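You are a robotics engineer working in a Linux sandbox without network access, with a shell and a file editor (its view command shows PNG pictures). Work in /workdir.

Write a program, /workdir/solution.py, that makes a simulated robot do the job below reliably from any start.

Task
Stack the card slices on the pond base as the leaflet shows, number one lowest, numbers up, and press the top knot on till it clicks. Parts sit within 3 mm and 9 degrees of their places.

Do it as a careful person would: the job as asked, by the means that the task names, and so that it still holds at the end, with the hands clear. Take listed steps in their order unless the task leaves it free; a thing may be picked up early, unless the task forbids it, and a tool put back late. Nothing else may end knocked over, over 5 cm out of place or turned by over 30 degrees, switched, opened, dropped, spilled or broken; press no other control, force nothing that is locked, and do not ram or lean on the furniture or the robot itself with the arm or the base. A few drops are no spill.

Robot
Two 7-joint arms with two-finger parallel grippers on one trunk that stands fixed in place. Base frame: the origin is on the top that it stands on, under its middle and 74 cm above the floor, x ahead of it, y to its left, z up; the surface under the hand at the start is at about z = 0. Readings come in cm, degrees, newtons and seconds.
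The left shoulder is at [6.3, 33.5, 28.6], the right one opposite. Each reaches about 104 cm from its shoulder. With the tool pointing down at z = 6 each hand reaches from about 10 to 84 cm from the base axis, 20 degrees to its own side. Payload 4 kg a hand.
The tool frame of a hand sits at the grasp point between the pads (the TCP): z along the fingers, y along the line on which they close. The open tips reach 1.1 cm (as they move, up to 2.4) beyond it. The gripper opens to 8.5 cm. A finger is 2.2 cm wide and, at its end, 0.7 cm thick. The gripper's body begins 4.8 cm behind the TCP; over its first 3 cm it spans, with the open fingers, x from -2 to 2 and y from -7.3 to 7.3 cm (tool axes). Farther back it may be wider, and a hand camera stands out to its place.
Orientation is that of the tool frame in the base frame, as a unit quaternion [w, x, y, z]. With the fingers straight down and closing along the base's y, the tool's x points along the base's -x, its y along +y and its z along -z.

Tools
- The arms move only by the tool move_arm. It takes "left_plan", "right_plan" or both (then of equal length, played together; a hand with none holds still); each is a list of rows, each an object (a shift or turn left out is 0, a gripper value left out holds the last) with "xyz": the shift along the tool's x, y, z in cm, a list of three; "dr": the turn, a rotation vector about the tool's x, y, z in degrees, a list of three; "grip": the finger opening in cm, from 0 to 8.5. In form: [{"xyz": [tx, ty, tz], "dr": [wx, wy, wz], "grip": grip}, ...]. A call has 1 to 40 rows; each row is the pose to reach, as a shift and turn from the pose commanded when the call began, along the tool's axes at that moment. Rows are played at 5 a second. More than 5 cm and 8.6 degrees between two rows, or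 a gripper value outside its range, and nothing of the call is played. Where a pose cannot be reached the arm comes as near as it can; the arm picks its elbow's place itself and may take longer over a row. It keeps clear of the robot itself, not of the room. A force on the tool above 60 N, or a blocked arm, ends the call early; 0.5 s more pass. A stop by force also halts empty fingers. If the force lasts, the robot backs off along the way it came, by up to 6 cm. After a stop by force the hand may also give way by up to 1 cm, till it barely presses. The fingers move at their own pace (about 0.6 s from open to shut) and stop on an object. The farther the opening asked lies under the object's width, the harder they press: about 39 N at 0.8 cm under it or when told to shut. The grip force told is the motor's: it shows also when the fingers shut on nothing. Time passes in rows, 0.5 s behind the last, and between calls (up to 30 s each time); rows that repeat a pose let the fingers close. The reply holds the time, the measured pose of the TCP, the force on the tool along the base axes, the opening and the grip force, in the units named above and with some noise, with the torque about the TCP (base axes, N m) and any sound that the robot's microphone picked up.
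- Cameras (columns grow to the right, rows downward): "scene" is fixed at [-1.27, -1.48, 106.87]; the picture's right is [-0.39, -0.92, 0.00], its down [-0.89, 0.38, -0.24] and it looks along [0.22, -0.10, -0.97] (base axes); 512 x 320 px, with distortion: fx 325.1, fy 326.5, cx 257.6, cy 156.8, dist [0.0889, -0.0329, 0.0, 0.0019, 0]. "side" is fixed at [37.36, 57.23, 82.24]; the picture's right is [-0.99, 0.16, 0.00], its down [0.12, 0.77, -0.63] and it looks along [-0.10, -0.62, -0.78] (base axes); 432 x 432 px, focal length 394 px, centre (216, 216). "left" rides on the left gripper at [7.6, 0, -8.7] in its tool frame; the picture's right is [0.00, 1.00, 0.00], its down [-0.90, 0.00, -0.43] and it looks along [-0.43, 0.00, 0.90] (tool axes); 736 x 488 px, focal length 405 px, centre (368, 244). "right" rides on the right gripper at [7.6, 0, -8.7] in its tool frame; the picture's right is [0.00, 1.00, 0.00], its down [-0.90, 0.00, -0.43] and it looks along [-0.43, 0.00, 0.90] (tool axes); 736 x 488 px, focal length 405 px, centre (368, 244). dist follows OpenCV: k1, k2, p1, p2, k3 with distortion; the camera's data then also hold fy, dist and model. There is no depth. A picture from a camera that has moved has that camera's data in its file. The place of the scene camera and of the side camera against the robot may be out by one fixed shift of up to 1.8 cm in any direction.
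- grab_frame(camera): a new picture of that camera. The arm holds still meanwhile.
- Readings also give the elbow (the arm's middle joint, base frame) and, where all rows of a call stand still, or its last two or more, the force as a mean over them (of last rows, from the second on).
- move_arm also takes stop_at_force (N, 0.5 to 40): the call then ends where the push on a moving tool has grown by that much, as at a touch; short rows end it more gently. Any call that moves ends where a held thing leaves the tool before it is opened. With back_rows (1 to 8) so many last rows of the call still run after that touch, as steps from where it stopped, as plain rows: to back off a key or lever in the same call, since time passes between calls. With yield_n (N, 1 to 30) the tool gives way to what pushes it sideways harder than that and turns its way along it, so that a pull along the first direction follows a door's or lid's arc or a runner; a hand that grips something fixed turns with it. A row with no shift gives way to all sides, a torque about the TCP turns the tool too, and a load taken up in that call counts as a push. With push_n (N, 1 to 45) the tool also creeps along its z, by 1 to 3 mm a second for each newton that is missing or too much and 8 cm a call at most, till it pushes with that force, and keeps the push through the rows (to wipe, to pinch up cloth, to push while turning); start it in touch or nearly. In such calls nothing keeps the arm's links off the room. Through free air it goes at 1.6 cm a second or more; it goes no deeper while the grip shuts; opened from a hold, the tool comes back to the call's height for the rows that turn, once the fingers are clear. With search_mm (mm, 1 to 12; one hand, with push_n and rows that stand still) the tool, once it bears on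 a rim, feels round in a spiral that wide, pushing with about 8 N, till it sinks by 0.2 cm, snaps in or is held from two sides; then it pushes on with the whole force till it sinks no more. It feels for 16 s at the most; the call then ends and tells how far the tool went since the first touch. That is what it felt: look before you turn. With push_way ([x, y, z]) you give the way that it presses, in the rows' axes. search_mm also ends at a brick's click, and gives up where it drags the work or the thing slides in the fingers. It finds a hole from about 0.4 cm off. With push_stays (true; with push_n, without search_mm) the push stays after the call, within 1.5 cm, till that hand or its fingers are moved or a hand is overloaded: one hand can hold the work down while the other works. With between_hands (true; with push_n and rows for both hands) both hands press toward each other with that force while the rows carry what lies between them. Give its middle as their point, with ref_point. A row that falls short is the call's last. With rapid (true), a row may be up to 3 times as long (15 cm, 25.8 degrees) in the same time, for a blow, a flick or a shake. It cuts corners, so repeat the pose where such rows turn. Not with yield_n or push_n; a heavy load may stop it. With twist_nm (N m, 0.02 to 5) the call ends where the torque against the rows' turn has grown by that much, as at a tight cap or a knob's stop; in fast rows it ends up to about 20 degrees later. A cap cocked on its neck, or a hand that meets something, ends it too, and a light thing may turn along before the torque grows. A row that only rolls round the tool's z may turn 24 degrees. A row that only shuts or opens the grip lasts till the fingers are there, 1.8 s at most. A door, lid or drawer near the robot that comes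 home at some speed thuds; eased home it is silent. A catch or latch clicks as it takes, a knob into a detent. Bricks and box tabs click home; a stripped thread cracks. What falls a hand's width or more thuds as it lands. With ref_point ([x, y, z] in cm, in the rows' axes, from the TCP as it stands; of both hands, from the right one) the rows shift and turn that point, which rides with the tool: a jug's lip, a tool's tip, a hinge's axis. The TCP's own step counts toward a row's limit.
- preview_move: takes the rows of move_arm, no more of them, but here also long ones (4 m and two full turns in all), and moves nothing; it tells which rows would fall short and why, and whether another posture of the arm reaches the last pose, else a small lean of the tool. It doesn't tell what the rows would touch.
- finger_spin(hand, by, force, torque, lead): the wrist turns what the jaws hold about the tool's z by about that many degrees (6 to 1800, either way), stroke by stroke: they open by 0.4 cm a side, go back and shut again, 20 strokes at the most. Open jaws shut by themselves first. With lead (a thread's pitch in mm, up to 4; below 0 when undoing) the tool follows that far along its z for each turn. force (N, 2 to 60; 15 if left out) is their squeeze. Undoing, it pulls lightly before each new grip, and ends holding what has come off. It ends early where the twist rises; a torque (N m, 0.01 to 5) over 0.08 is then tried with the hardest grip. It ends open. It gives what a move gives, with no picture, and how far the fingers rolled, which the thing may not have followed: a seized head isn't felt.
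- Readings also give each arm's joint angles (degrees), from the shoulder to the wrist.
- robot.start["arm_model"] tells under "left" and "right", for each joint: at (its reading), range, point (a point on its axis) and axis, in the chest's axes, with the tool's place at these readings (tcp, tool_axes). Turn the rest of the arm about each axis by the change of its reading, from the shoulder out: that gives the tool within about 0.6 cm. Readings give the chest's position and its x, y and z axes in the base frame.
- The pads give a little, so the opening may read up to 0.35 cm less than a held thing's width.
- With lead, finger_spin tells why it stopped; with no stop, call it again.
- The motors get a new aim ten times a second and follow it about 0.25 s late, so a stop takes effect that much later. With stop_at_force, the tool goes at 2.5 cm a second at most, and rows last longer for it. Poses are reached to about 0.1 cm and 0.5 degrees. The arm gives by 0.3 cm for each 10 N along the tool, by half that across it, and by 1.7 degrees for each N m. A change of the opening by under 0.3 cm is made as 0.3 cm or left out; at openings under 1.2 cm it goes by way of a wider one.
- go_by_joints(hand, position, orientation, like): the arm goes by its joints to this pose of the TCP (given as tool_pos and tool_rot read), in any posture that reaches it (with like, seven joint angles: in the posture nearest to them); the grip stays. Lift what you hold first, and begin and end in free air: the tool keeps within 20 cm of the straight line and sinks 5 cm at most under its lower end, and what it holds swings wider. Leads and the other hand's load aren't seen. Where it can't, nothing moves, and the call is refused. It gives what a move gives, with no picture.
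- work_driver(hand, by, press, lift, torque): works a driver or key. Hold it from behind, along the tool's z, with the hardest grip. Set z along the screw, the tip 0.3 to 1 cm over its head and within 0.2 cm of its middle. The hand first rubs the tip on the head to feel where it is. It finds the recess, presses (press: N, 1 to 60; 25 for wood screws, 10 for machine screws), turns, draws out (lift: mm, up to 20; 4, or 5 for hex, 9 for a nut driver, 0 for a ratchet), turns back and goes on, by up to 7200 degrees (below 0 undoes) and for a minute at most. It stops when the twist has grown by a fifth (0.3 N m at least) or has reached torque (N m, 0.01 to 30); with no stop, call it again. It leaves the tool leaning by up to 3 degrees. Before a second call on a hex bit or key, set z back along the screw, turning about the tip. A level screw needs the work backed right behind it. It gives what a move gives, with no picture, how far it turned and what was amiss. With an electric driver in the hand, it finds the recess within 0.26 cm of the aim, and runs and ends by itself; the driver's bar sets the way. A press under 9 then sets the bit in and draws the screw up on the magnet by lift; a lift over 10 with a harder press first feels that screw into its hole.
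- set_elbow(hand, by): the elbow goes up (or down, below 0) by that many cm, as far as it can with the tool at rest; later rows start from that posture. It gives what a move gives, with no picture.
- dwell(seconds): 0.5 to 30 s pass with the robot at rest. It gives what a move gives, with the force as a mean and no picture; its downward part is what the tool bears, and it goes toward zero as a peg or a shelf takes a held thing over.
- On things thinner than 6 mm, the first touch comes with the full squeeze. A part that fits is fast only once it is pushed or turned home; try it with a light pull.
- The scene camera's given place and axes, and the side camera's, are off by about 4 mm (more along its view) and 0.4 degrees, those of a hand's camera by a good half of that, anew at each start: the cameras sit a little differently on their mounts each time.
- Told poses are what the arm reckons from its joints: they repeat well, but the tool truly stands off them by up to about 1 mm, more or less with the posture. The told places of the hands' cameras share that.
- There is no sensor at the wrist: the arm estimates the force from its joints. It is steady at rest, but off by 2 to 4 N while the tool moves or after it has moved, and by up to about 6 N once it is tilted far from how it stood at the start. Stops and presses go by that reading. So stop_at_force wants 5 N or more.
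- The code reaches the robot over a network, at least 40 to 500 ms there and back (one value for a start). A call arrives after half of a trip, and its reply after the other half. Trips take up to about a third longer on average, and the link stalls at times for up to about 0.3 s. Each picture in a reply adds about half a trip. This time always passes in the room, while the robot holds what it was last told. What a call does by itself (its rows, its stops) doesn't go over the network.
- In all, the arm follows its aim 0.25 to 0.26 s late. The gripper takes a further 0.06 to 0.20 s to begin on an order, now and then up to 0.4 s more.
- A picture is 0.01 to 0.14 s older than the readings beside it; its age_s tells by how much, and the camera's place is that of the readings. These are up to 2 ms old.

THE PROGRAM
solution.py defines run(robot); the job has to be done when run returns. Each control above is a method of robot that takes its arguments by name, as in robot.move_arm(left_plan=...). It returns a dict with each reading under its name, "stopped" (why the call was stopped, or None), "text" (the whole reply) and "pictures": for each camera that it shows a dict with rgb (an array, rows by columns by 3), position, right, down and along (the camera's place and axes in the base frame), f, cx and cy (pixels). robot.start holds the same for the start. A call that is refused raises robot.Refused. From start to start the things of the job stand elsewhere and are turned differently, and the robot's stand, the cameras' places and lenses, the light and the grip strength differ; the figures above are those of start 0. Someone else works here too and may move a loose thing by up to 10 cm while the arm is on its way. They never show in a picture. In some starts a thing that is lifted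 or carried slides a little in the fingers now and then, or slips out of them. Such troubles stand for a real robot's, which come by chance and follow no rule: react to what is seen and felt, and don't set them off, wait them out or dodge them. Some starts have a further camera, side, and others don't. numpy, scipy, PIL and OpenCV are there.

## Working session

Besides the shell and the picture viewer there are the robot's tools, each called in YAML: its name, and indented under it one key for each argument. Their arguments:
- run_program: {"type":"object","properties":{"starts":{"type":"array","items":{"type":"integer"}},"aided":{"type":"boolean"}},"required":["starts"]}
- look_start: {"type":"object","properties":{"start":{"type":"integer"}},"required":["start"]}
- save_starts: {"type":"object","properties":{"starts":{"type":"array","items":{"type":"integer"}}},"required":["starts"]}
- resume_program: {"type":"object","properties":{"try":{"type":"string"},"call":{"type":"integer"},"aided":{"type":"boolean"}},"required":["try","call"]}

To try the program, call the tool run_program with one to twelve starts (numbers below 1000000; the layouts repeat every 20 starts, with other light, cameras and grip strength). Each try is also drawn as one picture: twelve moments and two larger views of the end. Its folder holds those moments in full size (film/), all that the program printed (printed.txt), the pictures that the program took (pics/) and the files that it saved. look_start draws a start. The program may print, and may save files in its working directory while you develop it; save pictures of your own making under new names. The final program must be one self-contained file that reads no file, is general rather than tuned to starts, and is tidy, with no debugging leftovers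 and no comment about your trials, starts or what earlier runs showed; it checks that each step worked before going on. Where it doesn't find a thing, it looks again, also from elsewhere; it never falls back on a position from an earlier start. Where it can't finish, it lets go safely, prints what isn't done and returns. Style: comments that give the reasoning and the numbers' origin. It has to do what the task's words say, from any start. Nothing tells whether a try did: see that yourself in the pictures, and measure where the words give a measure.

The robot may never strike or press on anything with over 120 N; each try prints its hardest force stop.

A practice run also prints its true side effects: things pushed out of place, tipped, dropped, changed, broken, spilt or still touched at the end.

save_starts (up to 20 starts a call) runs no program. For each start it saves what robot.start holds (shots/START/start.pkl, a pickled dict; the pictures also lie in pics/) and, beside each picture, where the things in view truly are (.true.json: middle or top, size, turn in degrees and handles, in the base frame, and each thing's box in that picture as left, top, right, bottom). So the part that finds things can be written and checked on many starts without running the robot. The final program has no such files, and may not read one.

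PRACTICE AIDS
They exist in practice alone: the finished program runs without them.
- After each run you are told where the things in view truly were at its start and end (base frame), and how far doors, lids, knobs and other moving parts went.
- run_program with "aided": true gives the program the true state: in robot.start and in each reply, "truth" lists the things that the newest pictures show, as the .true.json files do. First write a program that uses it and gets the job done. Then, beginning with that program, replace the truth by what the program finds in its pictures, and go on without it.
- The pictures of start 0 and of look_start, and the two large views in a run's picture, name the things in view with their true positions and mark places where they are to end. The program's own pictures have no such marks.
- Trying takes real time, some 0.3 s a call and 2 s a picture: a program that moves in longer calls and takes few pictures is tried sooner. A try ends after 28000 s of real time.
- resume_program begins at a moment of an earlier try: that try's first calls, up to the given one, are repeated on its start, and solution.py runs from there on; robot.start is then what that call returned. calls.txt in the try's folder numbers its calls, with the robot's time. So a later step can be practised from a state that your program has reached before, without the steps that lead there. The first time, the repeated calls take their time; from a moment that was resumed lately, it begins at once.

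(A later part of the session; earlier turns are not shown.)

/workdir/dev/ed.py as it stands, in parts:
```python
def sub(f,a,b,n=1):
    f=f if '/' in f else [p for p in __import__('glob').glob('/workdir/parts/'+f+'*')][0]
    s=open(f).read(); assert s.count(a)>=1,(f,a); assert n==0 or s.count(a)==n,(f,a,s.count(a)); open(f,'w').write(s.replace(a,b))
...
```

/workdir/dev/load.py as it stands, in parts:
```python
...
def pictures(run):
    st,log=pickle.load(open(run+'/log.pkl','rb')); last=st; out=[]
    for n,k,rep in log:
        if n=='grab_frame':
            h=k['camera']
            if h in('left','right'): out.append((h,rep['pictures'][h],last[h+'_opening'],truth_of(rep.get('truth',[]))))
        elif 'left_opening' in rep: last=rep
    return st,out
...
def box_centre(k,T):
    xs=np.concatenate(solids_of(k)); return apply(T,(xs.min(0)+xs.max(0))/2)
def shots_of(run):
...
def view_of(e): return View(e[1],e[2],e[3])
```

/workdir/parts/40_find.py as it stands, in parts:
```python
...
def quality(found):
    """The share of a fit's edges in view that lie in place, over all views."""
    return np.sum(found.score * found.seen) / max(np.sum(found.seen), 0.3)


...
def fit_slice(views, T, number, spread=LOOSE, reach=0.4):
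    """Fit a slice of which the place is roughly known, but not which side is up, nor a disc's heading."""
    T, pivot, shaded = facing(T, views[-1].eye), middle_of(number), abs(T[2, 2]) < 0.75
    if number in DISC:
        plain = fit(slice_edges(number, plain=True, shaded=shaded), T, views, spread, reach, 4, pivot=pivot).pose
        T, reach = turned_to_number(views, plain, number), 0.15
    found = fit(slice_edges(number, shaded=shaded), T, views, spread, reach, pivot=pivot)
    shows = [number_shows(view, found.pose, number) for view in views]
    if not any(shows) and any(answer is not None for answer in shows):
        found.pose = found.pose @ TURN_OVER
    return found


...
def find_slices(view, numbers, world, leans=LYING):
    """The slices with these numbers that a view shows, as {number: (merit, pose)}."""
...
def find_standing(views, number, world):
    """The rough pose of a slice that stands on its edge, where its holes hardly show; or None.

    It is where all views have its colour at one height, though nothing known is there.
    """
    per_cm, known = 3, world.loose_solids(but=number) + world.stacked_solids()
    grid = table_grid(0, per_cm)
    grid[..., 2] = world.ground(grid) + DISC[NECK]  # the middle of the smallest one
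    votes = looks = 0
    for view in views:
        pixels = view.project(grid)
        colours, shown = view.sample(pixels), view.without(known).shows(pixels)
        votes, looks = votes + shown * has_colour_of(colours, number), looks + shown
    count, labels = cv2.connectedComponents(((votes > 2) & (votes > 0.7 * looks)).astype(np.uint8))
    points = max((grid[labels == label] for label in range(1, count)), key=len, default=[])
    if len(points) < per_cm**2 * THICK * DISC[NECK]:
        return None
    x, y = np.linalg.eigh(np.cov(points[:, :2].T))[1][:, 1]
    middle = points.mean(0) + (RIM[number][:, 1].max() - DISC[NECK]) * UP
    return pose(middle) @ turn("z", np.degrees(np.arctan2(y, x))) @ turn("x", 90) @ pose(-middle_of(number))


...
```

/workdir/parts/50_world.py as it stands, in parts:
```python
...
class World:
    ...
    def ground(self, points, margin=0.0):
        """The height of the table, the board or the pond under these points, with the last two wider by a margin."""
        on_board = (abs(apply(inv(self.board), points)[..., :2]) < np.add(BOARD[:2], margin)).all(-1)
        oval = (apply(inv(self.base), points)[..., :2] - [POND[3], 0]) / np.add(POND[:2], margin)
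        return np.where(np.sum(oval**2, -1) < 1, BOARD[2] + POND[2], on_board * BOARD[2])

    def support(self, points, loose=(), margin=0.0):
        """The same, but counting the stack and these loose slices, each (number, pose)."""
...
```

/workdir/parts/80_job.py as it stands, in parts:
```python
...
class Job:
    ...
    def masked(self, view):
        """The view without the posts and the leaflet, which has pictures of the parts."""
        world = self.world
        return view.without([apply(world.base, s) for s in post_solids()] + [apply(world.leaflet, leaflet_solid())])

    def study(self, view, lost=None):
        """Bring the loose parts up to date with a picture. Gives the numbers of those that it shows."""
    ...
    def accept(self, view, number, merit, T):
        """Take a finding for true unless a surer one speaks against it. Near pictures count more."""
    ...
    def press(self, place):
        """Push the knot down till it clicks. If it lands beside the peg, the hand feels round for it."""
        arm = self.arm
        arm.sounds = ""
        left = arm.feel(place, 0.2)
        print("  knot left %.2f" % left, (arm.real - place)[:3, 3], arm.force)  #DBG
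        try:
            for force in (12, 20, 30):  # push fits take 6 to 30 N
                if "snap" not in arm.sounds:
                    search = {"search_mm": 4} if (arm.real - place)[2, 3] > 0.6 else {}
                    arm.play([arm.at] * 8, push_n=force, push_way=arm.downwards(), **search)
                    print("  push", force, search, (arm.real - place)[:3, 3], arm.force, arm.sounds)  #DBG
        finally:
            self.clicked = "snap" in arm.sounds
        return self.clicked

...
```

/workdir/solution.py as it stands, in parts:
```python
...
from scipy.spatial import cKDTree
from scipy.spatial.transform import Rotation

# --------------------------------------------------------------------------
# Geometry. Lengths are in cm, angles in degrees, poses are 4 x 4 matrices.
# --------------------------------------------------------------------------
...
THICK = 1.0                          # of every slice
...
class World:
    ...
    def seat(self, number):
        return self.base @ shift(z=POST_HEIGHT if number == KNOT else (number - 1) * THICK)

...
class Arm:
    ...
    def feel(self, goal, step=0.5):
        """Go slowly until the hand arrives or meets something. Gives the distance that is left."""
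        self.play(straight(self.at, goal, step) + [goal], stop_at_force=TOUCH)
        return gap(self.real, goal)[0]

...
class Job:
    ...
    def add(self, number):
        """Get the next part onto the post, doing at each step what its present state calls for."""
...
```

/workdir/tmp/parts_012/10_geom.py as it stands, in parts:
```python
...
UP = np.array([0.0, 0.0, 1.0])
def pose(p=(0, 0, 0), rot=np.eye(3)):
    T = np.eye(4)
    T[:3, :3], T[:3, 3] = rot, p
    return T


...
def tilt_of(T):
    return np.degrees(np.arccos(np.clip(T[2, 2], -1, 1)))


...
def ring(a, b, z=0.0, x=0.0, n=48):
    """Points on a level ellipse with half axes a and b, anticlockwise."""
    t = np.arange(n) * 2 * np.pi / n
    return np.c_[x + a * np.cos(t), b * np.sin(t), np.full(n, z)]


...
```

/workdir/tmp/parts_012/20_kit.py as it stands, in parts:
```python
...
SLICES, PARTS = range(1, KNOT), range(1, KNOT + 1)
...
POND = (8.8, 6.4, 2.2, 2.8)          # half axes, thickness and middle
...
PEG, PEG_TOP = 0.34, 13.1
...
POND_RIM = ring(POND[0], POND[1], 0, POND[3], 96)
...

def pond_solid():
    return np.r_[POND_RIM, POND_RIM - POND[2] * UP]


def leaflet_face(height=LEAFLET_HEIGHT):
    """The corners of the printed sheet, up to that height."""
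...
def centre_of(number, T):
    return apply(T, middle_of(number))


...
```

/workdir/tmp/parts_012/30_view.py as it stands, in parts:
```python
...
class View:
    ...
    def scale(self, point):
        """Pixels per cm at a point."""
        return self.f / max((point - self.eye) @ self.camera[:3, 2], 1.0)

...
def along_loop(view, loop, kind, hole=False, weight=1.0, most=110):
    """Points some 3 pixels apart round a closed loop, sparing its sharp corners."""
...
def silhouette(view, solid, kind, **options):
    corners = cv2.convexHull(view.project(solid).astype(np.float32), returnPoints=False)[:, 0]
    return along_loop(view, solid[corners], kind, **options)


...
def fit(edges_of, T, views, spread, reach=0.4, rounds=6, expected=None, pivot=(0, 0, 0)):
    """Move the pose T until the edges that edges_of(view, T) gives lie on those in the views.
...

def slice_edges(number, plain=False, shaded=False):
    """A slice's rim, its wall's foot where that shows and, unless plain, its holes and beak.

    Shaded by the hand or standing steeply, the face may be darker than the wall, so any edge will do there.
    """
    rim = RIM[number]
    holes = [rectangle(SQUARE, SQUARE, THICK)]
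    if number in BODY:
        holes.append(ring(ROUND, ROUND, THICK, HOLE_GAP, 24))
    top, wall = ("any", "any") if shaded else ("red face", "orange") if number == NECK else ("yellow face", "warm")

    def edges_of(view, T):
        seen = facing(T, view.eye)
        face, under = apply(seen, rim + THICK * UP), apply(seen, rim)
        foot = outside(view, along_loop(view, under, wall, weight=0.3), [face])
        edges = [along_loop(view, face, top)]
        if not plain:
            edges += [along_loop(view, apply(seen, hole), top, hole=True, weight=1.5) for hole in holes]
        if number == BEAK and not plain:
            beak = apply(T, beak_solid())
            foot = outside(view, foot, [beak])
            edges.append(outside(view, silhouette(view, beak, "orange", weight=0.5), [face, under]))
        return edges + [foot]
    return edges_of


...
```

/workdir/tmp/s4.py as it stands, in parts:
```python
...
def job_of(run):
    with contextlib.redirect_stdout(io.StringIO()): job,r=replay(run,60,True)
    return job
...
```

```bash
cd /workdir; cat tmp/f2.py; cat dev/load.py; cat dev/replay.py; cat dev/sum.sh; ls runs | tail -15; grep -n "PLAN 6\|refit\|nudge\|slice 6" runs/016_start55/log.txt | sed -n 1,70p | cut -c1-170
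```

```text
exec(open('/workdir/tmp/s4.py').read().split('for run,a,b')[0])
run='016_start55'; sh=shots_of(run); job=job_of(run); w=job.world
# reference: best pose from the good views
with contextlib.redirect_stdout(io.StringIO()): pass
T0=w.parts[6]
vs=[view_of(sh[c]) for c in (175,177,179)]
ref=fit(slice_edges(6,shaded=True),fit_slice(vs,T0,6).pose,vs,LOOSE,.3,pivot=middle_of(6)).pose
print(box_centre(6,ref),tilt_of(ref))
ims=[]
for c in (163,165,169,175,177):
    v=view_of(sh[c]); out=[]
    for shaded in (False,True):
        f=fit(slice_edges(6,shaded=shaded),ref,[v],LOOSE,.25,pivot=middle_of(6)); out.append((round(quality(f),2),box_centre(6,f.pose)-sh[c][4][6]['centre'],round(tilt_of(f.pose))))
        ims.append(draw(v,slice_edges(6,shaded=shaded)(v,f.pose),z=None))
    print(c,out)
H=max(i.shape[0] for i in ims)
cv2.imwrite('tmp/m.png',cv2.resize(np.hstack([np.pad(i,((0,H-i.shape[0]),(0,0),(0,0))) for i in ims]),None,fx=1.5,fy=1.5))
import glob,pickle,sys,json,time
for _f in sorted(glob.glob('/workdir/parts/*.py')): exec(compile(open(_f).read(),_f,'exec'))
np.set_printoptions(precision=3,suppress=True,linewidth=200)
sys.path.insert(0,'/workdir/dev')
from vis import hcat,vcat,rect
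NUM={(7.4,4.0):1,(9.4,5.2):2,(10.8,5.8):3,(11.8,5.6):4,(12.0,4.8):5,(11.9,3.6):6,(3.0,3.0):7,(3.8,3.8):8,(6.2,4.5):9,(4.8,4.8):10,(4.4,4.4):11,(3.3,3.3):12,(1.8,1.8):13,(42.0,19.3):'L',(66.0,31.0):'B',(17.6,12.8):'P'}
def truth_of(lst): return {NUM[tuple(t['size'][:2])]:t for t in lst}
def true_pose(k,t):
    T=pose(t['centre'])@turn('z',t['yaw'])
    if k=='P': return T@shift(-POND[3],0,-7.65+POND[2]-0.05)
    if k==13: return T
    xs=np.concatenate(solids_of(k))[:,0]
    return T@shift(-(xs.min()+xs.max())/2,0,-.5)
def pictures(run):
    st,log=pickle.load(open(run+'/log.pkl','rb')); last=st; out=[]
    for n,k,rep in log:
        if n=='grab_frame':
            h=k['camera']
            if h in('left','right'): out.append((h,rep['pictures'][h],last[h+'_opening'],truth_of(rep.get('truth',[]))))
        elif 'left_opening' in rep: last=rep
    return st,out
def draw(view,edges,box=None,z=2,reach=None,pad=15):
    P=np.concatenate([view.project(e.points) for e in edges])
    lo=np.clip(P.min(0)-pad,0,view.size-20).astype(int); hi=np.clip(P.max(0)+pad,lo+20,view.size).astype(int)
    if box: lo,hi=np.array(box[:2]),np.array(box[2:])
    if z is None: z=240/max(hi-lo)
    im=cv2.resize(view.image[lo[1]:hi[1],lo[0]:hi[0],::-1].astype(np.uint8),None,fx=z,fy=z,interpolation=cv2.INTER_CUBIC)
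    for e in edges:
        e=e.where(view.shows(view.project(e.points)))
        if not len(e.points): continue
        o,c=find_edge(view,e,2.0)
        for p,oo,cc in zip(view.project(e.points),o,c):
            q=((p-lo+.5)*z-.5)*16
            cv2.circle(im,(int(q[0]),int(q[1])),14,(255,0,0) if abs(oo)<.9 and cc>.5 else (255,0,255),-1,cv2.LINE_AA,4)
    return im
def calib(p,op):
    v=View(p,MOUNT,op); v.hidden[:]=0; v.camera=MOUNT.copy(); v.eye=MOUNT[:3,3]
    f=fit(finger_edges,np.eye(4),[v],(.2,.2,.2,.25,.25,.25),reach=.35,rounds=8,pivot=MOUNT[:3,3])
    return inv(f.pose)@MOUNT
def true_leaflet(t): return pose([*t['centre'][:2],0])@turn('z',t['yaw']+90)@shift(-9.65)
def true_world(TT):
    w=World(); w.base=true_pose('P',TT['P']); w.leaflet=true_leaflet(TT['L']); w.board=pose([*TT['B']['centre'][:2],0])@turn('z',TT['B']['yaw']+90); return w
def box_centre(k,T):
    xs=np.concatenate(solids_of(k)); return apply(T,(xs.min(0)+xs.max(0))/2)
def shots_of(run):
    "call -> (side, View with calibrated mount, truth)"
    st,log=pickle.load(open('/workdir/runs/'+run+'/log.pkl','rb')); op={s:st[s+'_opening'] for s in('left','right')}; out={}; mounts={}; tr={}
    if len(log[0])==3: log=[(i+1,*e) for i,e in enumerate(log)]
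    for n,name,kw,rep in log:
        if 'left_opening' in rep: op={s:rep[s+'_opening'] for s in op}
        tr={**tr,**truth_of(rep.get('truth',[]))}
        if name=='grab_frame' and kw['camera'] in op:
            s=kw['camera']; p=rep['pictures'][s]
            if s not in mounts: mounts[s]=camera_mount(p,op[s])[0]
            out[n]=(s,p,mounts[s],op[s],tr)
    return out
def view_of(e): return View(e[1],e[2],e[3])
exec(open('/workdir/dev/load.py').read())
class Stop(BaseException): pass
class Fake:
    class Refused(Exception): pass
    def __init__(s,run,upto):
        s.start,s.log=pickle.load(open('/workdir/runs/'+run+'/log.pkl','rb')); s.i=0; s.upto=upto; s.truth=truth_of(s.start.get('truth',[]))
    def __getattr__(s,n):
        def g(**k):
            if s.i>=len(s.log): raise Stop
            c,name,kw,rep=s.log[s.i]
            if c>s.upto: raise Stop
            if name!=n: print('DIVERGED at',c,name,n); raise Stop
            s.i+=1; s.truth.update(truth_of(rep.get('truth',[]))); return rep
        return g
for _n in 'world plan part held base post thread'.split(): globals()['dbg_'+_n]=lambda *a:None
def replay(run,upto,survey_only=False):
    r=Fake(run,upto); job=Job(r)
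    try:
        job.get_ready(); job.survey()
        if not survey_only:
            for n in PARTS: job.add(n)
    except Stop: pass
    return job,r
# notable lines of a run's logs: sum.sh 009 [starts...]
r=$1; shift; for d in $( [ $# = 0 ] && ls -d /workdir/runs/${r}_start* || for s in "$@"; do echo /workdir/runs/${r}_start$s; done ); do echo "== ${d##*/} $(tail -1 $d/log.txt | cut -c1-40)"
grep -E 'RELAY|trying|nudge |replan|backing|refused|Stopped|Traceback|Error|HARNESS|not on post|left the tool|thud|leant|blocked|lay down' $d/log.txt | cut -c1-130 | uniq -c | sed 's/^ *1 //'; done
014_start45
015_start45
016_start48
016_start49
016_start50
016_start51
016_start52
016_start53
016_start54
016_start55
016_start56
016_start57
016_start58
016_start59
018_start52
17:  [22] refit merit 1.00 [22.48 27.37  0.95] tilt 0.4 err [0.08 0.07 0.04] yaw -0.1 tilt 0.4/0.0
18:  [24] refit merit 0.97 [22.49 27.38  0.83] tilt 1.0 err [ 0.09  0.09 -0.03] yaw -0.1 tilt 1.0/0.0
19:  [26] refit merit 0.11 [22.43 27.42  0.83] tilt 0.9 err [ 0.69  5.33 -0.03] yaw 1.4 tilt 0.9/0.0
22:  [32] refit merit 1.00 [21.9  22.21  0.98] tilt 0.4 err [0.1  0.11 0.07] yaw -0.2 tilt 0.4/0.0
23:  [34] refit merit 0.96 [21.85 22.21  0.96] tilt 1.6 err [0.06 0.11 0.06] yaw -0.0 tilt 1.6/0.0
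24:  [36] refit merit 0.98 [21.87 22.2   0.99] tilt 0.4 err [0.07 0.1  0.09] yaw -0.1 tilt 0.4/0.0
31:  [51] refit merit 1.00 [28.07 29.27  0.93] tilt 0.3 err [0.16 0.07 0.04] yaw -0.3 tilt 0.3/0.0
32:  [53] refit merit 1.00 [28.05 29.28  0.94] tilt 0.6 err [0.14 0.08 0.04] yaw -0.3 tilt 0.6/0.0
33:  [55] refit merit 0.99 [28.05 29.29  0.98] tilt 0.2 err [0.14 0.09 0.08] yaw -0.2 tilt 0.2/0.0
43:  [74] refit merit 1.00 [42.03 -5.    0.95] tilt 0.5 err [0.12 0.1  0.05] yaw -0.1 tilt 0.5/0.0
44:  [76] refit merit 0.97 [41.97 -5.    0.97] tilt 1.5 err [0.09 0.1  0.07] yaw 0.1 tilt 1.5/0.0
45:  [78] refit merit 0.98 [42.   -4.99  0.98] tilt 0.2 err [0.1  0.11 0.08] yaw 0.0 tilt 0.2/0.0
55:  [99] refit merit 0.98 [22.37 -4.87  0.94] tilt 0.3 err [-0.03  0.03  0.04] yaw -0.0 tilt 0.3/0.0
56:  [101] refit merit 0.98 [22.36 -4.85  0.92] tilt 0.1 err [-0.04  0.05  0.03] yaw -0.0 tilt 0.1/0.0
57:  [103] refit merit 0.95 [22.37 -4.85  0.95] tilt 0.1 err [-0.03  0.06  0.05] yaw -0.0 tilt 0.1/0.0
67:  [122] refit merit 0.98 [43.25 20.9   0.91] tilt 0.1 err [-0.07  0.03  0.01] yaw 0.3 tilt 0.1/0.0
68:  [124] refit merit 0.98 [43.26 20.91  0.89] tilt 0.3 err [-0.07  0.04 -0.01] yaw 0.4 tilt 0.3/0.0
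69:  [126] refit merit 0.95 [43.25 20.9   0.95] tilt 0.1 err [-0.07  0.02  0.05] yaw 0.4 tilt 0.1/0.0
79:  [145] refit merit 0.99 [32.36 -3.92  0.97] tilt 0.3 err [-0.05 -0.02  0.08] yaw -0.0 tilt 0.3/0.0
80:  [147] refit merit 0.98 [32.36 -3.89  0.94] tilt 0.3 err [-0.04  0.02  0.06] yaw 0.0 tilt 0.3/0.0
81:  [149] refit merit 0.96 [32.36 -3.89  0.94] tilt 0.2 err [-0.04  0.01  0.06] yaw 0.0 tilt 0.2/0.0
89:[161 t=224] PLAN 6 right RELAY at [47.5  -9.22  1.26] cost 5.8 lean 14/5
90:  [163] refit merit 0.82 [48.07 -8.85  1.35] tilt 21.1 err [0.27 0.22 0.73] yaw -0.5 tilt 21.1/26.0
91:  [165] refit merit 0.59 [48.06 -8.86  1.13] tilt 17.8 err [0.22 0.24 0.43] yaw -0.2 tilt 17.8/26.0
92:[166 t=229] PLAN 6 right RELAY at [48.09 -8.81  1.09] cost 4.8 lean 4/0
93:  [169] refit merit 0.72 [47.95 -9.04  0.83] tilt 23.0 err [0.1  0.07 0.06] yaw 0.5 tilt 23.0/26.0
97:[173 t=262] PLAN 6 left RELAY at [47.95 -9.04  0.83] cost 13.1 lean 11/0
98:  [175] refit merit 0.83 [47.75 -9.1   1.  ] tilt 24.8 err [-0.07  0.02  0.02] yaw 0.3 tilt 24.8/26.0
99:  [177] refit merit 0.82 [47.76 -9.1   1.06] tilt 25.8 err [-0.05  0.02  0.03] yaw 0.2 tilt 25.8/26.0
100:  [179] refit merit 0.93 [47.75 -9.1   1.04] tilt 26.0 err [-0.04  0.01  0.03] yaw 0.1 tilt 26.0/26.0
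105:slice 6: it slipped out of the fingers; trying again
106:[195 t=299] PLAN 6 right RELAY at [ 48.54 -10.07   0.82] cost 10.0 lean 8/5
107:  [197] refit merit 0.61 [48.65 -9.73  1.33] tilt 14.2 err [0.09 0.37 0.97] yaw 1.2 tilt 14.2/21.0
108:[199 t=320] PLAN 6 left  at [48.7  -9.63  0.96] cost 3.4 lean 12/10
110:  [208] refit merit 0.68 [48.5  -9.86  1.35] tilt 15.5 err [0.   0.27 0.8 ] yaw 0.6 tilt 15.5/21.0
111:  nudge right [52.03 -4.07  4.02] [47.21 -5.37  4.02]
113:  nudged [49.18 -4.84  4.35] [-0.1  1.5  0.4]
115:  nudge right [50.46 -5.99  5.21] [45.46 -5.99  5.21]
116:  nudged [45.53 -6.    5.23] [ 2.9  1.1 -0.1]
118:  nudge right [50.41 -6.    5.22] [45.41 -6.    5.22]
119:  nudged [45.43 -6.03  5.24] [ 1.   1.8 -0.2]
122:  nudge left [50.46 -6.11  5.21] [45.46 -6.11  5.21]
123:  nudged [45.5  -6.12  5.23] [ 1.2  0.2 -0.7]
126:  nudge right [50.46 -5.89  5.44] [45.46 -5.89  5.44]
127:  nudged [45.43 -5.85  5.45] [2.4 1.  0.2]
129:  nudge left [50.48 -6.    5.2 ] [45.48 -6.    5.2 ]
130:  nudged [45.46 -5.99  5.23] [ 1.8  1.  -0.3]
132:  nudge right [50.39 -6.36  5.46] [45.39 -6.36  5.46]
133:  nudged [45.41 -6.38  5.51] [1.9 2.1 0.8]
135:  nudge right [50.47 -6.35  5.44] [45.47 -6.35  5.44]
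136:  nudged [45.48 -6.32  5.44] [1.9 0.  0.4]
137:  nudge right [ 46.15 -13.36   3.68] [47.45 -8.53  3.68]
138:  nudged [47.47 -8.54  3.68] [-0.4  1.3 -0.1]
139:  nudge right [ 49.84 -12.68   2.7 ] [49.84 -7.68  2.7 ]
140:  nudged [49.84 -7.65  2.75] [ 0.6 -0.1  2.9]
141:  nudge right [51.22  3.13  2.96] [49.93 -1.7   2.96]
143:  nudged [50.84  1.2   3.01] [1.2 1.1 0.4]
144:  nudge right [ 49.9  -10.26   2.7 ] [49.9  -5.26  2.7 ]
145:  nudged [49.85 -5.22  2.68] [ 0.3 -0.5  1.7]
146:Stopped, since slice 6 would not go on. Not put on: slice 6, slice 7, slice 8, slice 9, slice 10, slice 11, slice 12, the top knot.
```

```bash
cd /workdir; cat tmp/s3.py; cat dev/ed.py; nproc; free -g
```

```text
exec(open('/workdir/dev/replay.py').read())
import io,contextlib
def test(run,upto,a,b,k):
    with contextlib.redirect_stdout(io.StringIO()): job,r=replay(run,upto)
    w=job.world; sh=shots_of(run); tr=sh[max(c for c in sh if c<=b)][4]
    vs=[job.masked(view_of(sh[c])) for c in sh if a<=c<=b]
    t=time.time(); T=find_standing(vs,k,w)
    print(run,k,len(vs),T is not None and (centre_of(k,T),T[:3,2]),'true',tr[k]['centre'],tr[k]['yaw'],tr[k].get('tilt'),'%.1fs'%(time.time()-t))
    return job,T
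if __name__=='__main__':
    test('013_start45',77,35,77,1)
def sub(f,a,b,n=1):
    f=f if '/' in f else [p for p in __import__('glob').glob('/workdir/parts/'+f+'*')][0]
    s=open(f).read(); assert s.count(a)>=1,(f,a); assert n==0 or s.count(a)==n,(f,a,s.count(a)); open(f,'w').write(s.replace(a,b))
def block(f,a,b,new):
    f=[p for p in __import__('glob').glob('/workdir/parts/'+f+'*')][0]
    s=open(f).read(); i=s.index(a); j=s.index(b,i) if b else len(s); open(f,'w').write(s[:i]+new+s[j:])
2
               total        used        free      shared  buff/cache   available
Mem:               3           0           3           0           0           3
Swap:              0           0           0
```

```bash
cd /workdir; cat tmp/s4.py | head -30; time python3 tmp/f2.py
```

```text
exec(open('/workdir/dev/replay.py').read())
import io,contextlib
def job_of(run):
    with contextlib.redirect_stdout(io.StringIO()): job,r=replay(run,60,True)
    return job
for run,a,b in (('012_start0',258,305),('012_start3',262,308)):
    job=job_of(run); w=job.world; sh=shots_of(run); w.stack=6
    for k in range(1,7): w.parts.pop(k,None)
    vs=[view_of(sh[c]) for c in sh if a<=c<=b]
    for v in vs: job.study(v)
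    tr=sh[max(c for c in sh if c<=b)][4]; k=7
    T=find_standing([job.masked(v) for v in vs],k,w)
    print(run,k,len(vs),T is not None and (centre_of(k,T),T[:3,2]),'true',tr[k]['centre'],tr[k]['yaw'],tr[k].get('tilt'))
# false positives in surveys
import os
for d in sorted(glob.glob('runs/009_*')+glob.glob('runs/013_*')+glob.glob('runs/010_*')):
    run=d[5:]
    try: job=job_of(run)
    except Exception as e: print(run,e); continue
    w=job.world
    if w.base is None: print(run,'no base'); continue
    sh=shots_of(run); vs=[job.masked(view_of(sh[c])) for c in sorted(sh)[:4]]
    out=[]
    for k in (1,7):
        P=w.parts.get(k); 
        v2=[v.without([apply(P,s) for s in solids_of(k)]) for v in vs]
        T=find_standing(v2,k,w); out.append(T is not None and centre_of(k,T))
    print(run,len(w.parts),out)
[48.458 -5.077  1.228] 25.733078216971162
163 [(np.float64(0.82), array([0.288, 0.219, 0.807]), 22), (np.float64(0.8), array([0.349, 0.271, 1.103]), 23)]
165 [(np.float64(0.63), array([0.219, 0.314, 0.722]), 23), (np.float64(0.65), array([0.232, 0.31 , 0.728]), 20)]
169 [(np.float64(0.72), array([0.094, 0.056, 0.142]), 23), (np.float64(0.67), array([0.102, 0.021, 0.281]), 22)]
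175 [(np.float64(0.83), array([-0.068,  0.014,  0.028]), 25), (np.float64(0.76), array([-0.055, -0.05 ,  0.18 ]), 25)]
177 [(np.float64(0.88), array([-0.038,  0.049,  0.004]), 26), (np.float64(0.88), array([-0.031,  0.015,  0.061]), 26)]
real	0m9.333s
user	0m8.547s
sys	0m0.976s
```

View /workdir/tmp/m.png

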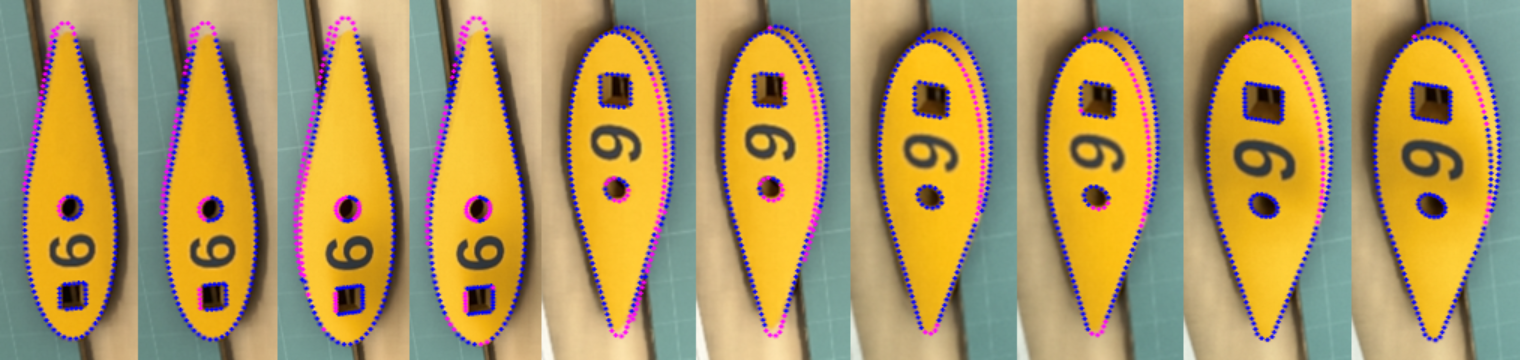

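```bash
cd /workdir; cp -r parts tmp/parts_018; cat > tmp/e.py <<'EOF'
exec(open('/workdir/dev/ed.py').read())
sub('30','''def slice_edges(number, plain=False, shaded=False):
    """A slice's rim, its wall's foot where that shows and, unless plain, its holes and beak.

    Shaded by the hand or standing steeply, the face may be darker than the wall, so any edge will do there.
    """''','''def slice_edges(number, plain=False, shaded=False, lit=False):
    """A slice's rim, its wall's foot where that shows and, unless plain, its holes and beak.

    Shaded by the hand or standing steeply, the face may be darker than the wall, so any edge will do there.
    If the wall is lit just like the face, there is no edge between them, but only the outline of both.
    """''')
sub('30','''        edges = [along_loop(view, face, top)]
''','''        edges = [silhouette(view, np.r_[face, under], top) if lit else along_loop(view, face, top)]
''')
sub('30','''        return edges + [foot]
''','''        return edges if lit else edges + [foot]
''')
sub('40','''    found = fit(slice_edges(number, shaded=shaded), T, views, spread, reach, pivot=pivot)
    shows''','''    found = fit(slice_edges(number, shaded=shaded), T, views, spread, reach, pivot=pivot)
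    if quality(found) < 0.9 and tilt_of(found.pose) > 8:  # leaning, it may turn its wall to the lamps
        found = max(found, fit(slice_edges(number, lit=True), found.pose, views, spread, 0.4, 8, pivot=pivot), key=quality)
    shows''')
EOF
python3 tmp/e.py; cat > tmp/f3.py <<'EOF'
exec(open('/workdir/tmp/s4.py').read().split('for run,a,b')[0])
run='016_start55'; sh=shots_of(run); job=job_of(run); w=job.world; w.stack=5
for k in range(1,6): w.parts.pop(k,None)
T0=w.parts[6]
for c in sorted(sh):
    if 160<c<230 or c<14:
        v=job.masked(view_of(sh[c])); f=find_slices(v,SLICES[5:],w).get(6)
        if f: print(c,'%.2f'%f[0],box_centre(6,f[1])-sh[c][4][6]['centre'],round(tilt_of(f[1])),sh[c][4][6].get('tilt'),'scale %.0f'%v.scale(f[1][:3,3]))
EOF
python3 tmp/f3.py
```

```text
13 0.99 [ 0.209 -0.013 -0.222] 26 26 scale 10
163 0.99 [0.136 0.063 0.057] 26 26 scale 16
165 0.99 [ 0.161  0.131 -0.012] 26 26 scale 21
169 0.98 [ 0.116  0.039 -0.049] 26 26 scale 17
175 0.98 [-0.06   0.058 -0.097] 26 26 scale 17
177 0.99 [-0.037  0.081 -0.04 ] 26 26 scale 24
187 0.98 [-0.092 -0.    -0.053] 21 21 scale 15
189 0.60 [-0.102 -0.096 -0.178] 3 21 scale 10
192 0.58 [ 0.195 -0.2   -0.517] 3 21 scale 9
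194 0.93 [-0.051 -0.01   0.502] 23 21 scale 10
197 0.99 [0.104 0.039 0.151] 22 21 scale 15
208 0.98 [-0.102 -0.136  0.093] 21 21 scale 15
216 0.98 [0.111 0.073 0.205] 28 27 scale 14
219 0.66 [-0.163  0.067  0.933] 7 27 scale 10
222 1.00 [ 0.148 -0.053 -0.031] 27 27 scale 9
224 0.99 [ 0.232 -0.057 -0.117] 28 27 scale 9
```

```bash
cd /workdir; cat > tmp/e.py <<'EOF'
exec(open('/workdir/dev/ed.py').read())
sub('40','''    x, y = np.linalg.eigh(np.cov(points[:, :2].T))[1][:, 1]
''','''    spreads, axes = np.linalg.eigh(np.cov(points[:, :2].T))
    print("  standing", np.sqrt(12 * spreads))  #DBG
    x, y = axes[:, 1]
''')
EOF
python3 tmp/e.py; cat > tmp/s7.py <<'EOF'
exec(open('/workdir/tmp/s4.py').read().split('for run,a,b')[0])
for run,a,b,k in (('012_start0',258,305,7),('012_start3',262,308,7),('013_start45',35,77,1),('016_start55',208,250,6),('016_start55',260,310,6)):
    job=job_of(run); w=job.world; sh=shots_of(run); w.stack=k-1
    for n in range(1,k): w.parts.pop(n,None)
    vs=[view_of(sh[c]) for c in sh if a<=c<=b]
    for v in vs: job.study(v)
    tr=sh[max(c for c in sh if c<=b)][4]
    T=find_standing([job.masked(v) for v in vs],k,w)
    print(run,k,len(vs),T is not None and (centre_of(k,T),T[:3,2]),'true',tr[k]['centre'],tr[k]['yaw'],tr[k].get('tilt'),'trust',k in w.parts and job.trust[k])
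EOF
python3 tmp/s7.py; cat tmp/sv.py
```

```text
  standing [0.912 3.013]
012_start0 7 17 (array([ 36.373, -11.88 ,   2.4  ]), array([0.729, 0.685, 0.   ])) true [36.3, -11.8, 2.4] 135.0 90 trust 0.95
  standing [1.145 2.743]
012_start3 7 17 (array([ 35.107, -15.19 ,   2.4  ]), array([0.135, 0.991, 0.   ])) true [35.1, -15.2, 2.4] -7.0 90 trust 0.95
  standing [1.031 6.611]
013_start45 1 17 (array([36.53 , 15.036,  2.9  ]), array([-0.029,  1.   ,  0.   ])) true [36.7, 15.0, 2.9] 1.0 90 trust 0.95
  standing [ 2.815 10.174]
016_start55 6 14 (array([48.288, -6.644,  2.083]), array([ 1.   , -0.021,  0.   ])) true [48.3, -6.2, 1.2] 87.0 27 trust 0.95
  standing [ 2.807 10.229]
016_start55 6 18 (array([48.208, -6.618,  2.109]), array([ 1.   , -0.025,  0.   ])) true [48.3, -6.2, 1.2] 87.0 27 trust 0.95
exec(open('/workdir/dev/replay.py').read())
for run in sorted(glob.glob(sys.argv[2]))[int(sys.argv[1])::2]:
    t0=time.time(); job,r=replay(run.split('/')[-1],40,True); w=job.world; tr=r.truth; o=[]
    for k in PARTS:
        if k not in tr: continue
        if k not in w.parts: o.append('%d:MISS'%k); continue
        T=w.parts[k]; e=np.linalg.norm(box_centre(k,T)-tr[k]['centre']); dy=wrap(yaw_of(T)-tr[k]['yaw']) if k<13 else 0; dt=tilt_of(T)-tr[k].get('tilt',0)
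        if e>.7 or abs(dy)>15 or abs(dt)>15 or job.trust[k]<.85: o.append('%d:%.2f/%.1f/%d/%d'%(k,job.trust[k],e,dy,dt))
    print(run[5:],*o,'%.0fs'%(time.time()-t0),flush=True)
```

```bash
cd /workdir; cat > tmp/e.py <<'EOF'
exec(open('/workdir/dev/ed.py').read())
sub('40','''    print("  standing", np.sqrt(12 * spreads))  #DBG
''','''    if 12 * spreads[0] > (2 * THICK)**2:  # a strip's variance is a twelfth of its width squared; this one is lying
        return None
''')
EOF
python3 tmp/e.py
cat > dev/build.py <<'EOF'
import glob,re
DOC='''"""Stack the card slices on the pond base, number one lowest and numbers up, and click the top knot on.

Both hand cameras look over the table, and the known shapes of the kit are fitted to the edges in
their pictures. For each part a grasp is chosen that has room both where the part lies and on the
post. The hand looks again on its way down, since things may be moved, and measures the post and
the part between its fingers before it guides the part down by feel. A picture then has to show
the part on its seat. Whatever slips, falls or lies face down is searched for and taken anew.
"""

'''
text=''.join(open(f).read() for f in sorted(glob.glob('/workdir/parts/*.py')))
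text=''.join(l for l in text.splitlines(True) if not l.rstrip().endswith('#DBG'))
text=re.sub(r'\n+(# -{20,}\n#[^-])',r'\n\n\n\1',text)
text=text.replace('import Rotation\n\n\n#','import Rotation\n\n#')
open('/workdir/solution.py','w').write(DOC+text)
EOF
python3 dev/build.py; python3 -c "import solution"; wc solution.py; grep -c DBG solution.py; awk 'length>120' solution.py | wc -l;  awk 'length>126' solution.py
cat > dev/lint.py <<'EOF'
import ast,sys,collections
src=open('/workdir/solution.py').read(); tree=ast.parse(src)
loads=collections.Counter(); attrs=collections.Counter()
for n in ast.walk(tree):
    if isinstance(n,ast.Name) and isinstance(n.ctx,ast.Load): loads[n.id]+=1
    if isinstance(n,ast.Attribute) and isinstance(n.ctx,ast.Load): attrs[n.attr]+=1
import builtins
top=set()
for n in tree.body:
    if isinstance(n,(ast.FunctionDef,ast.ClassDef)): names=[n.name]
    elif isinstance(n,ast.Assign): names=[x.id for t in n.targets for x in ast.walk(t) if isinstance(x,ast.Name)]
    elif isinstance(n,(ast.Import,ast.ImportFrom)): names=[a.asname or a.name for a in n.names]
    else: names=[]
    for x in names:
        top.add(x)
        if not loads[x] and x!='run': print('unused top',x)
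for c in tree.body:
    if isinstance(c,ast.ClassDef):
        for f in c.body:
            if isinstance(f,ast.FunctionDef) and not f.name.startswith('__') and not attrs[f.name]: print('unused method',c.name,f.name)
for n in ast.walk(tree):
    if isinstance(n,ast.Attribute) and isinstance(n.ctx,ast.Store) and not attrs[n.attr]: print('unused attr',n.attr,n.lineno)
def funcs(node):
    for n in node.body:
        if isinstance(n,ast.FunctionDef): yield n
        elif isinstance(n,ast.ClassDef): yield from funcs(n)
for f in funcs(tree):
    st=set(); ld=set()
    for n in ast.walk(f):
        if isinstance(n,ast.Name): (ld if isinstance(n.ctx,ast.Load) else st).add(n.id)
        if isinstance(n,ast.arg): st.add(n.arg)
        if isinstance(n,ast.FunctionDef) and n is not f: st.add(n.name)
        if isinstance(n,ast.ExceptHandler) and n.name: st.add(n.name)
    for x in st-ld-{'_','self'}: print('unused local',f.name,x)
    for x in ld-st-top-set(dir(builtins)): print('UNDEFINED',f.name,x)
EOF
python3 dev/lint.py
(python3 tmp/sv.py 0 'runs/016_*' > tmp/o0 2>&1 &  python3 tmp/sv.py 1 'runs/016_*' > tmp/o1 2>&1; wait; cat tmp/o0 tmp/o1)
```

```text
  2070  13617 104272 solution.py
0
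19
            tops = (pose(way) @ T for far in (0, 0.3 * rise, 0.7 * rise, 12) for way in ring(far, far, rise, n=8 if far else 1))
        return (world.support(points + PEG_TOP * UP, margin=0.3) > np.maximum(world.ground(points, 0.3), points[:, 2]) + 0.5).any()
            seen += [lost] * bool(steep and (lost not in seen or steep[0] > found[lost][0]) and self.accept(view, lost, *steep))
unused top pond_solid
unused local likely_places score
unused local press left
016_start48 7:0.95/0.9/2/1 9:MISS 13:1.04/0.7/0/-1 6s
016_start50 6s
Traceback (most recent call last):
  File "/workdir/tmp/sv.py", line 3, in <module>
    t0=time.time(); job,r=replay(run.split('/')[-1],40,True); w=job.world; tr=r.truth; o=[]
                          ~~~~~~^^^^^^^^^^^^^^^^^^^^^^^^^^^^
  File "<string>", line 17, in replay
  File "<string>", line 6, in __init__
FileNotFoundError: [Errno 2] No such file or directory: '/workdir/runs/016_start52/log.pkl'
016_start49 12:0.74/0.3/-18/-27 13:0.95/0.3/0/37 7s
016_start51 10:0.83/0.2/0/1 12:0.74/0.5/-40/-16 7s
DIVERGED at 3 move_arm go_by_joints
016_start53 1:MISS 2:MISS 3:MISS 4:MISS 5:MISS 6:MISS 7:MISS 8:MISS 9:MISS 10:MISS 11:MISS 12:MISS 13:MISS 0s
016_start55 13:0.95/0.1/0/34 6s
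016_start57 7:0.87/0.8/1/1 8s
016_start59 10:0.82/0.2/0/1 12:0.93/0.8/3/2 7s
```

```bash
cd /workdir; cat > tmp/e.py <<'EOF'
exec(open('/workdir/dev/ed.py').read())
sub('20','''def pond_solid():
    return np.r_[POND_RIM, POND_RIM - POND[2] * UP]


''','')
sub('80','''        left = arm.feel(place, 0.2)
        print("  knot left %.2f" % left, (arm''','''        arm.feel(place, 0.2)
        print("  knot left", (arm''')
sub('60','''            tops = (pose(way) @ T for far in (0, 0.3 * rise, 0.7 * rise, 12) for way in ring(far, far, rise, n=8 if far else 1))
''','''            tops = (pose(way) @ T for far in (0, 0.3 * rise, 0.7 * rise, 12)
                    for way in ring(far, far, rise, n=8 if far else 1))
''')
sub('70','''        return (world.support(points + PEG_TOP * UP, margin=0.3) > np.maximum(world.ground(points, 0.3), points[:, 2]) + 0.5).any()
''','''        roof = world.support(points + PEG_TOP * UP, margin=0.3)
        return (roof > np.maximum(world.ground(points, 0.3), points[:, 2]) + 0.5).any()
''')
sub('80','''            seen += [lost] * bool(steep and (lost not in seen or steep[0] > found[lost][0]) and self.accept(view, lost, *steep))
''','''            if steep and (lost not in seen or steep[0] > found[lost][0]) and self.accept(view, lost, *steep):
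                seen.append(lost)
''')
EOF
python3 tmp/e.py; python3 dev/build.py; python3 dev/lint.py; awk 'length>120 {print FILENAME": "FNR": "$0}' parts/*.py | grep -v DBG; grep -n pond_solid -r dev tmp/*.py | head -3
```

```text
unused local likely_places score
parts/40_find.py: 222:         found = max(found, fit(slice_edges(number, lit=True), found.pose, views, spread, 0.4, 8, pivot=pivot), key=quality)
parts/40_find.py: 306:     orange = has_colour_of(cv2.GaussianBlur(view.image, (0, 0), 0.8), KNOT) & ((view.cover(known, 3) | view.hidden) == 0)
parts/50_world.py: 33:                               + [spaced(leaflet_solid()[corners], 1.0) for corners in ([0, 3, 5], [1, 2, 4])]) + [0.4, 0, 0]
parts/50_world.py: 39:                        + [balls(ring(4.9, 4.9, z, 6.3, 24) + [0, y, 0]) for y in (-33.5, 33.5) for z in range(0, 30, 2)])
parts/50_world.py: 158:         x, y, _ = apply(inv(self.world.board), np.r_[apply(T, hand.corners), wrist + ring(WRIST_RADIUS, WRIST_RADIUS, n=4)]).T
parts/70_plan.py: 49:                     tool = frame @ turn("x", roll) @ shift(z=THICK / 2 - bite - width / 2 * sin) @ pitched(pitch, across)
parts/70_plan.py: 89:     things += [apply(world.board, spaced(rectangle(*BOARD), 1.0)), apply(world.leaflet, spaced(leaflet_solid()[4:], 1.0))]
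parts/70_plan.py: 156:     """The hand's poses as it takes up a part: out from under the duck's body, then up, over the post if that is near."""
parts/70_plan.py: 216:                     queue.append((cost + extra, len(queue), Plan(arm, grasp, min(grasp.width + slack, FULL_OPEN), final)))
parts/70_plan.py: 254:         cost = 0.25 * np.linalg.norm((middle + length * way - EASY_REACH)[:2]) - np.sum(rooms.min(1) + rooms.mean(1)) - length
parts/70_plan.py: 268:                 options.append((cost + extra + repeat_cost(arm, start, tried), arm, start, pose((length + 1) * way) @ start))
parts/80_job.py: 197:         found = fit(base_edges(world.stack), world.base, views, (0.3, 0.3, 0.1, 0.1, 0.1, 1.0), 0.4, 8, pivot=PEG_TOP * UP)
parts/80_job.py: 254:         found = fit(edges_in_hand(number), T, [arm.look()], (0.15, 0.15, 0.05, 2.0, 2.0, 3.0), 0.25, pivot=middle_of(number))
parts/80_job.py: 317:         """The best of the targets for the part as it is held, or None. If a finger lands first, it drops the last 2 mm."""
parts/80_job.py: 343:         """Bring the held part just over the post's tip. Gives the hand's pose at the seat, or None if it can't get there."""
parts/80_job.py: 353:         found = fit(base_edges(world.stack), world.base, [view], (0.1, 0.1, 0.1, 0.1, 0.1, 0.5), 0.2, 3, pivot=PEG_TOP * UP)
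tmp/e.py:2:sub('20','''def pond_solid():
```

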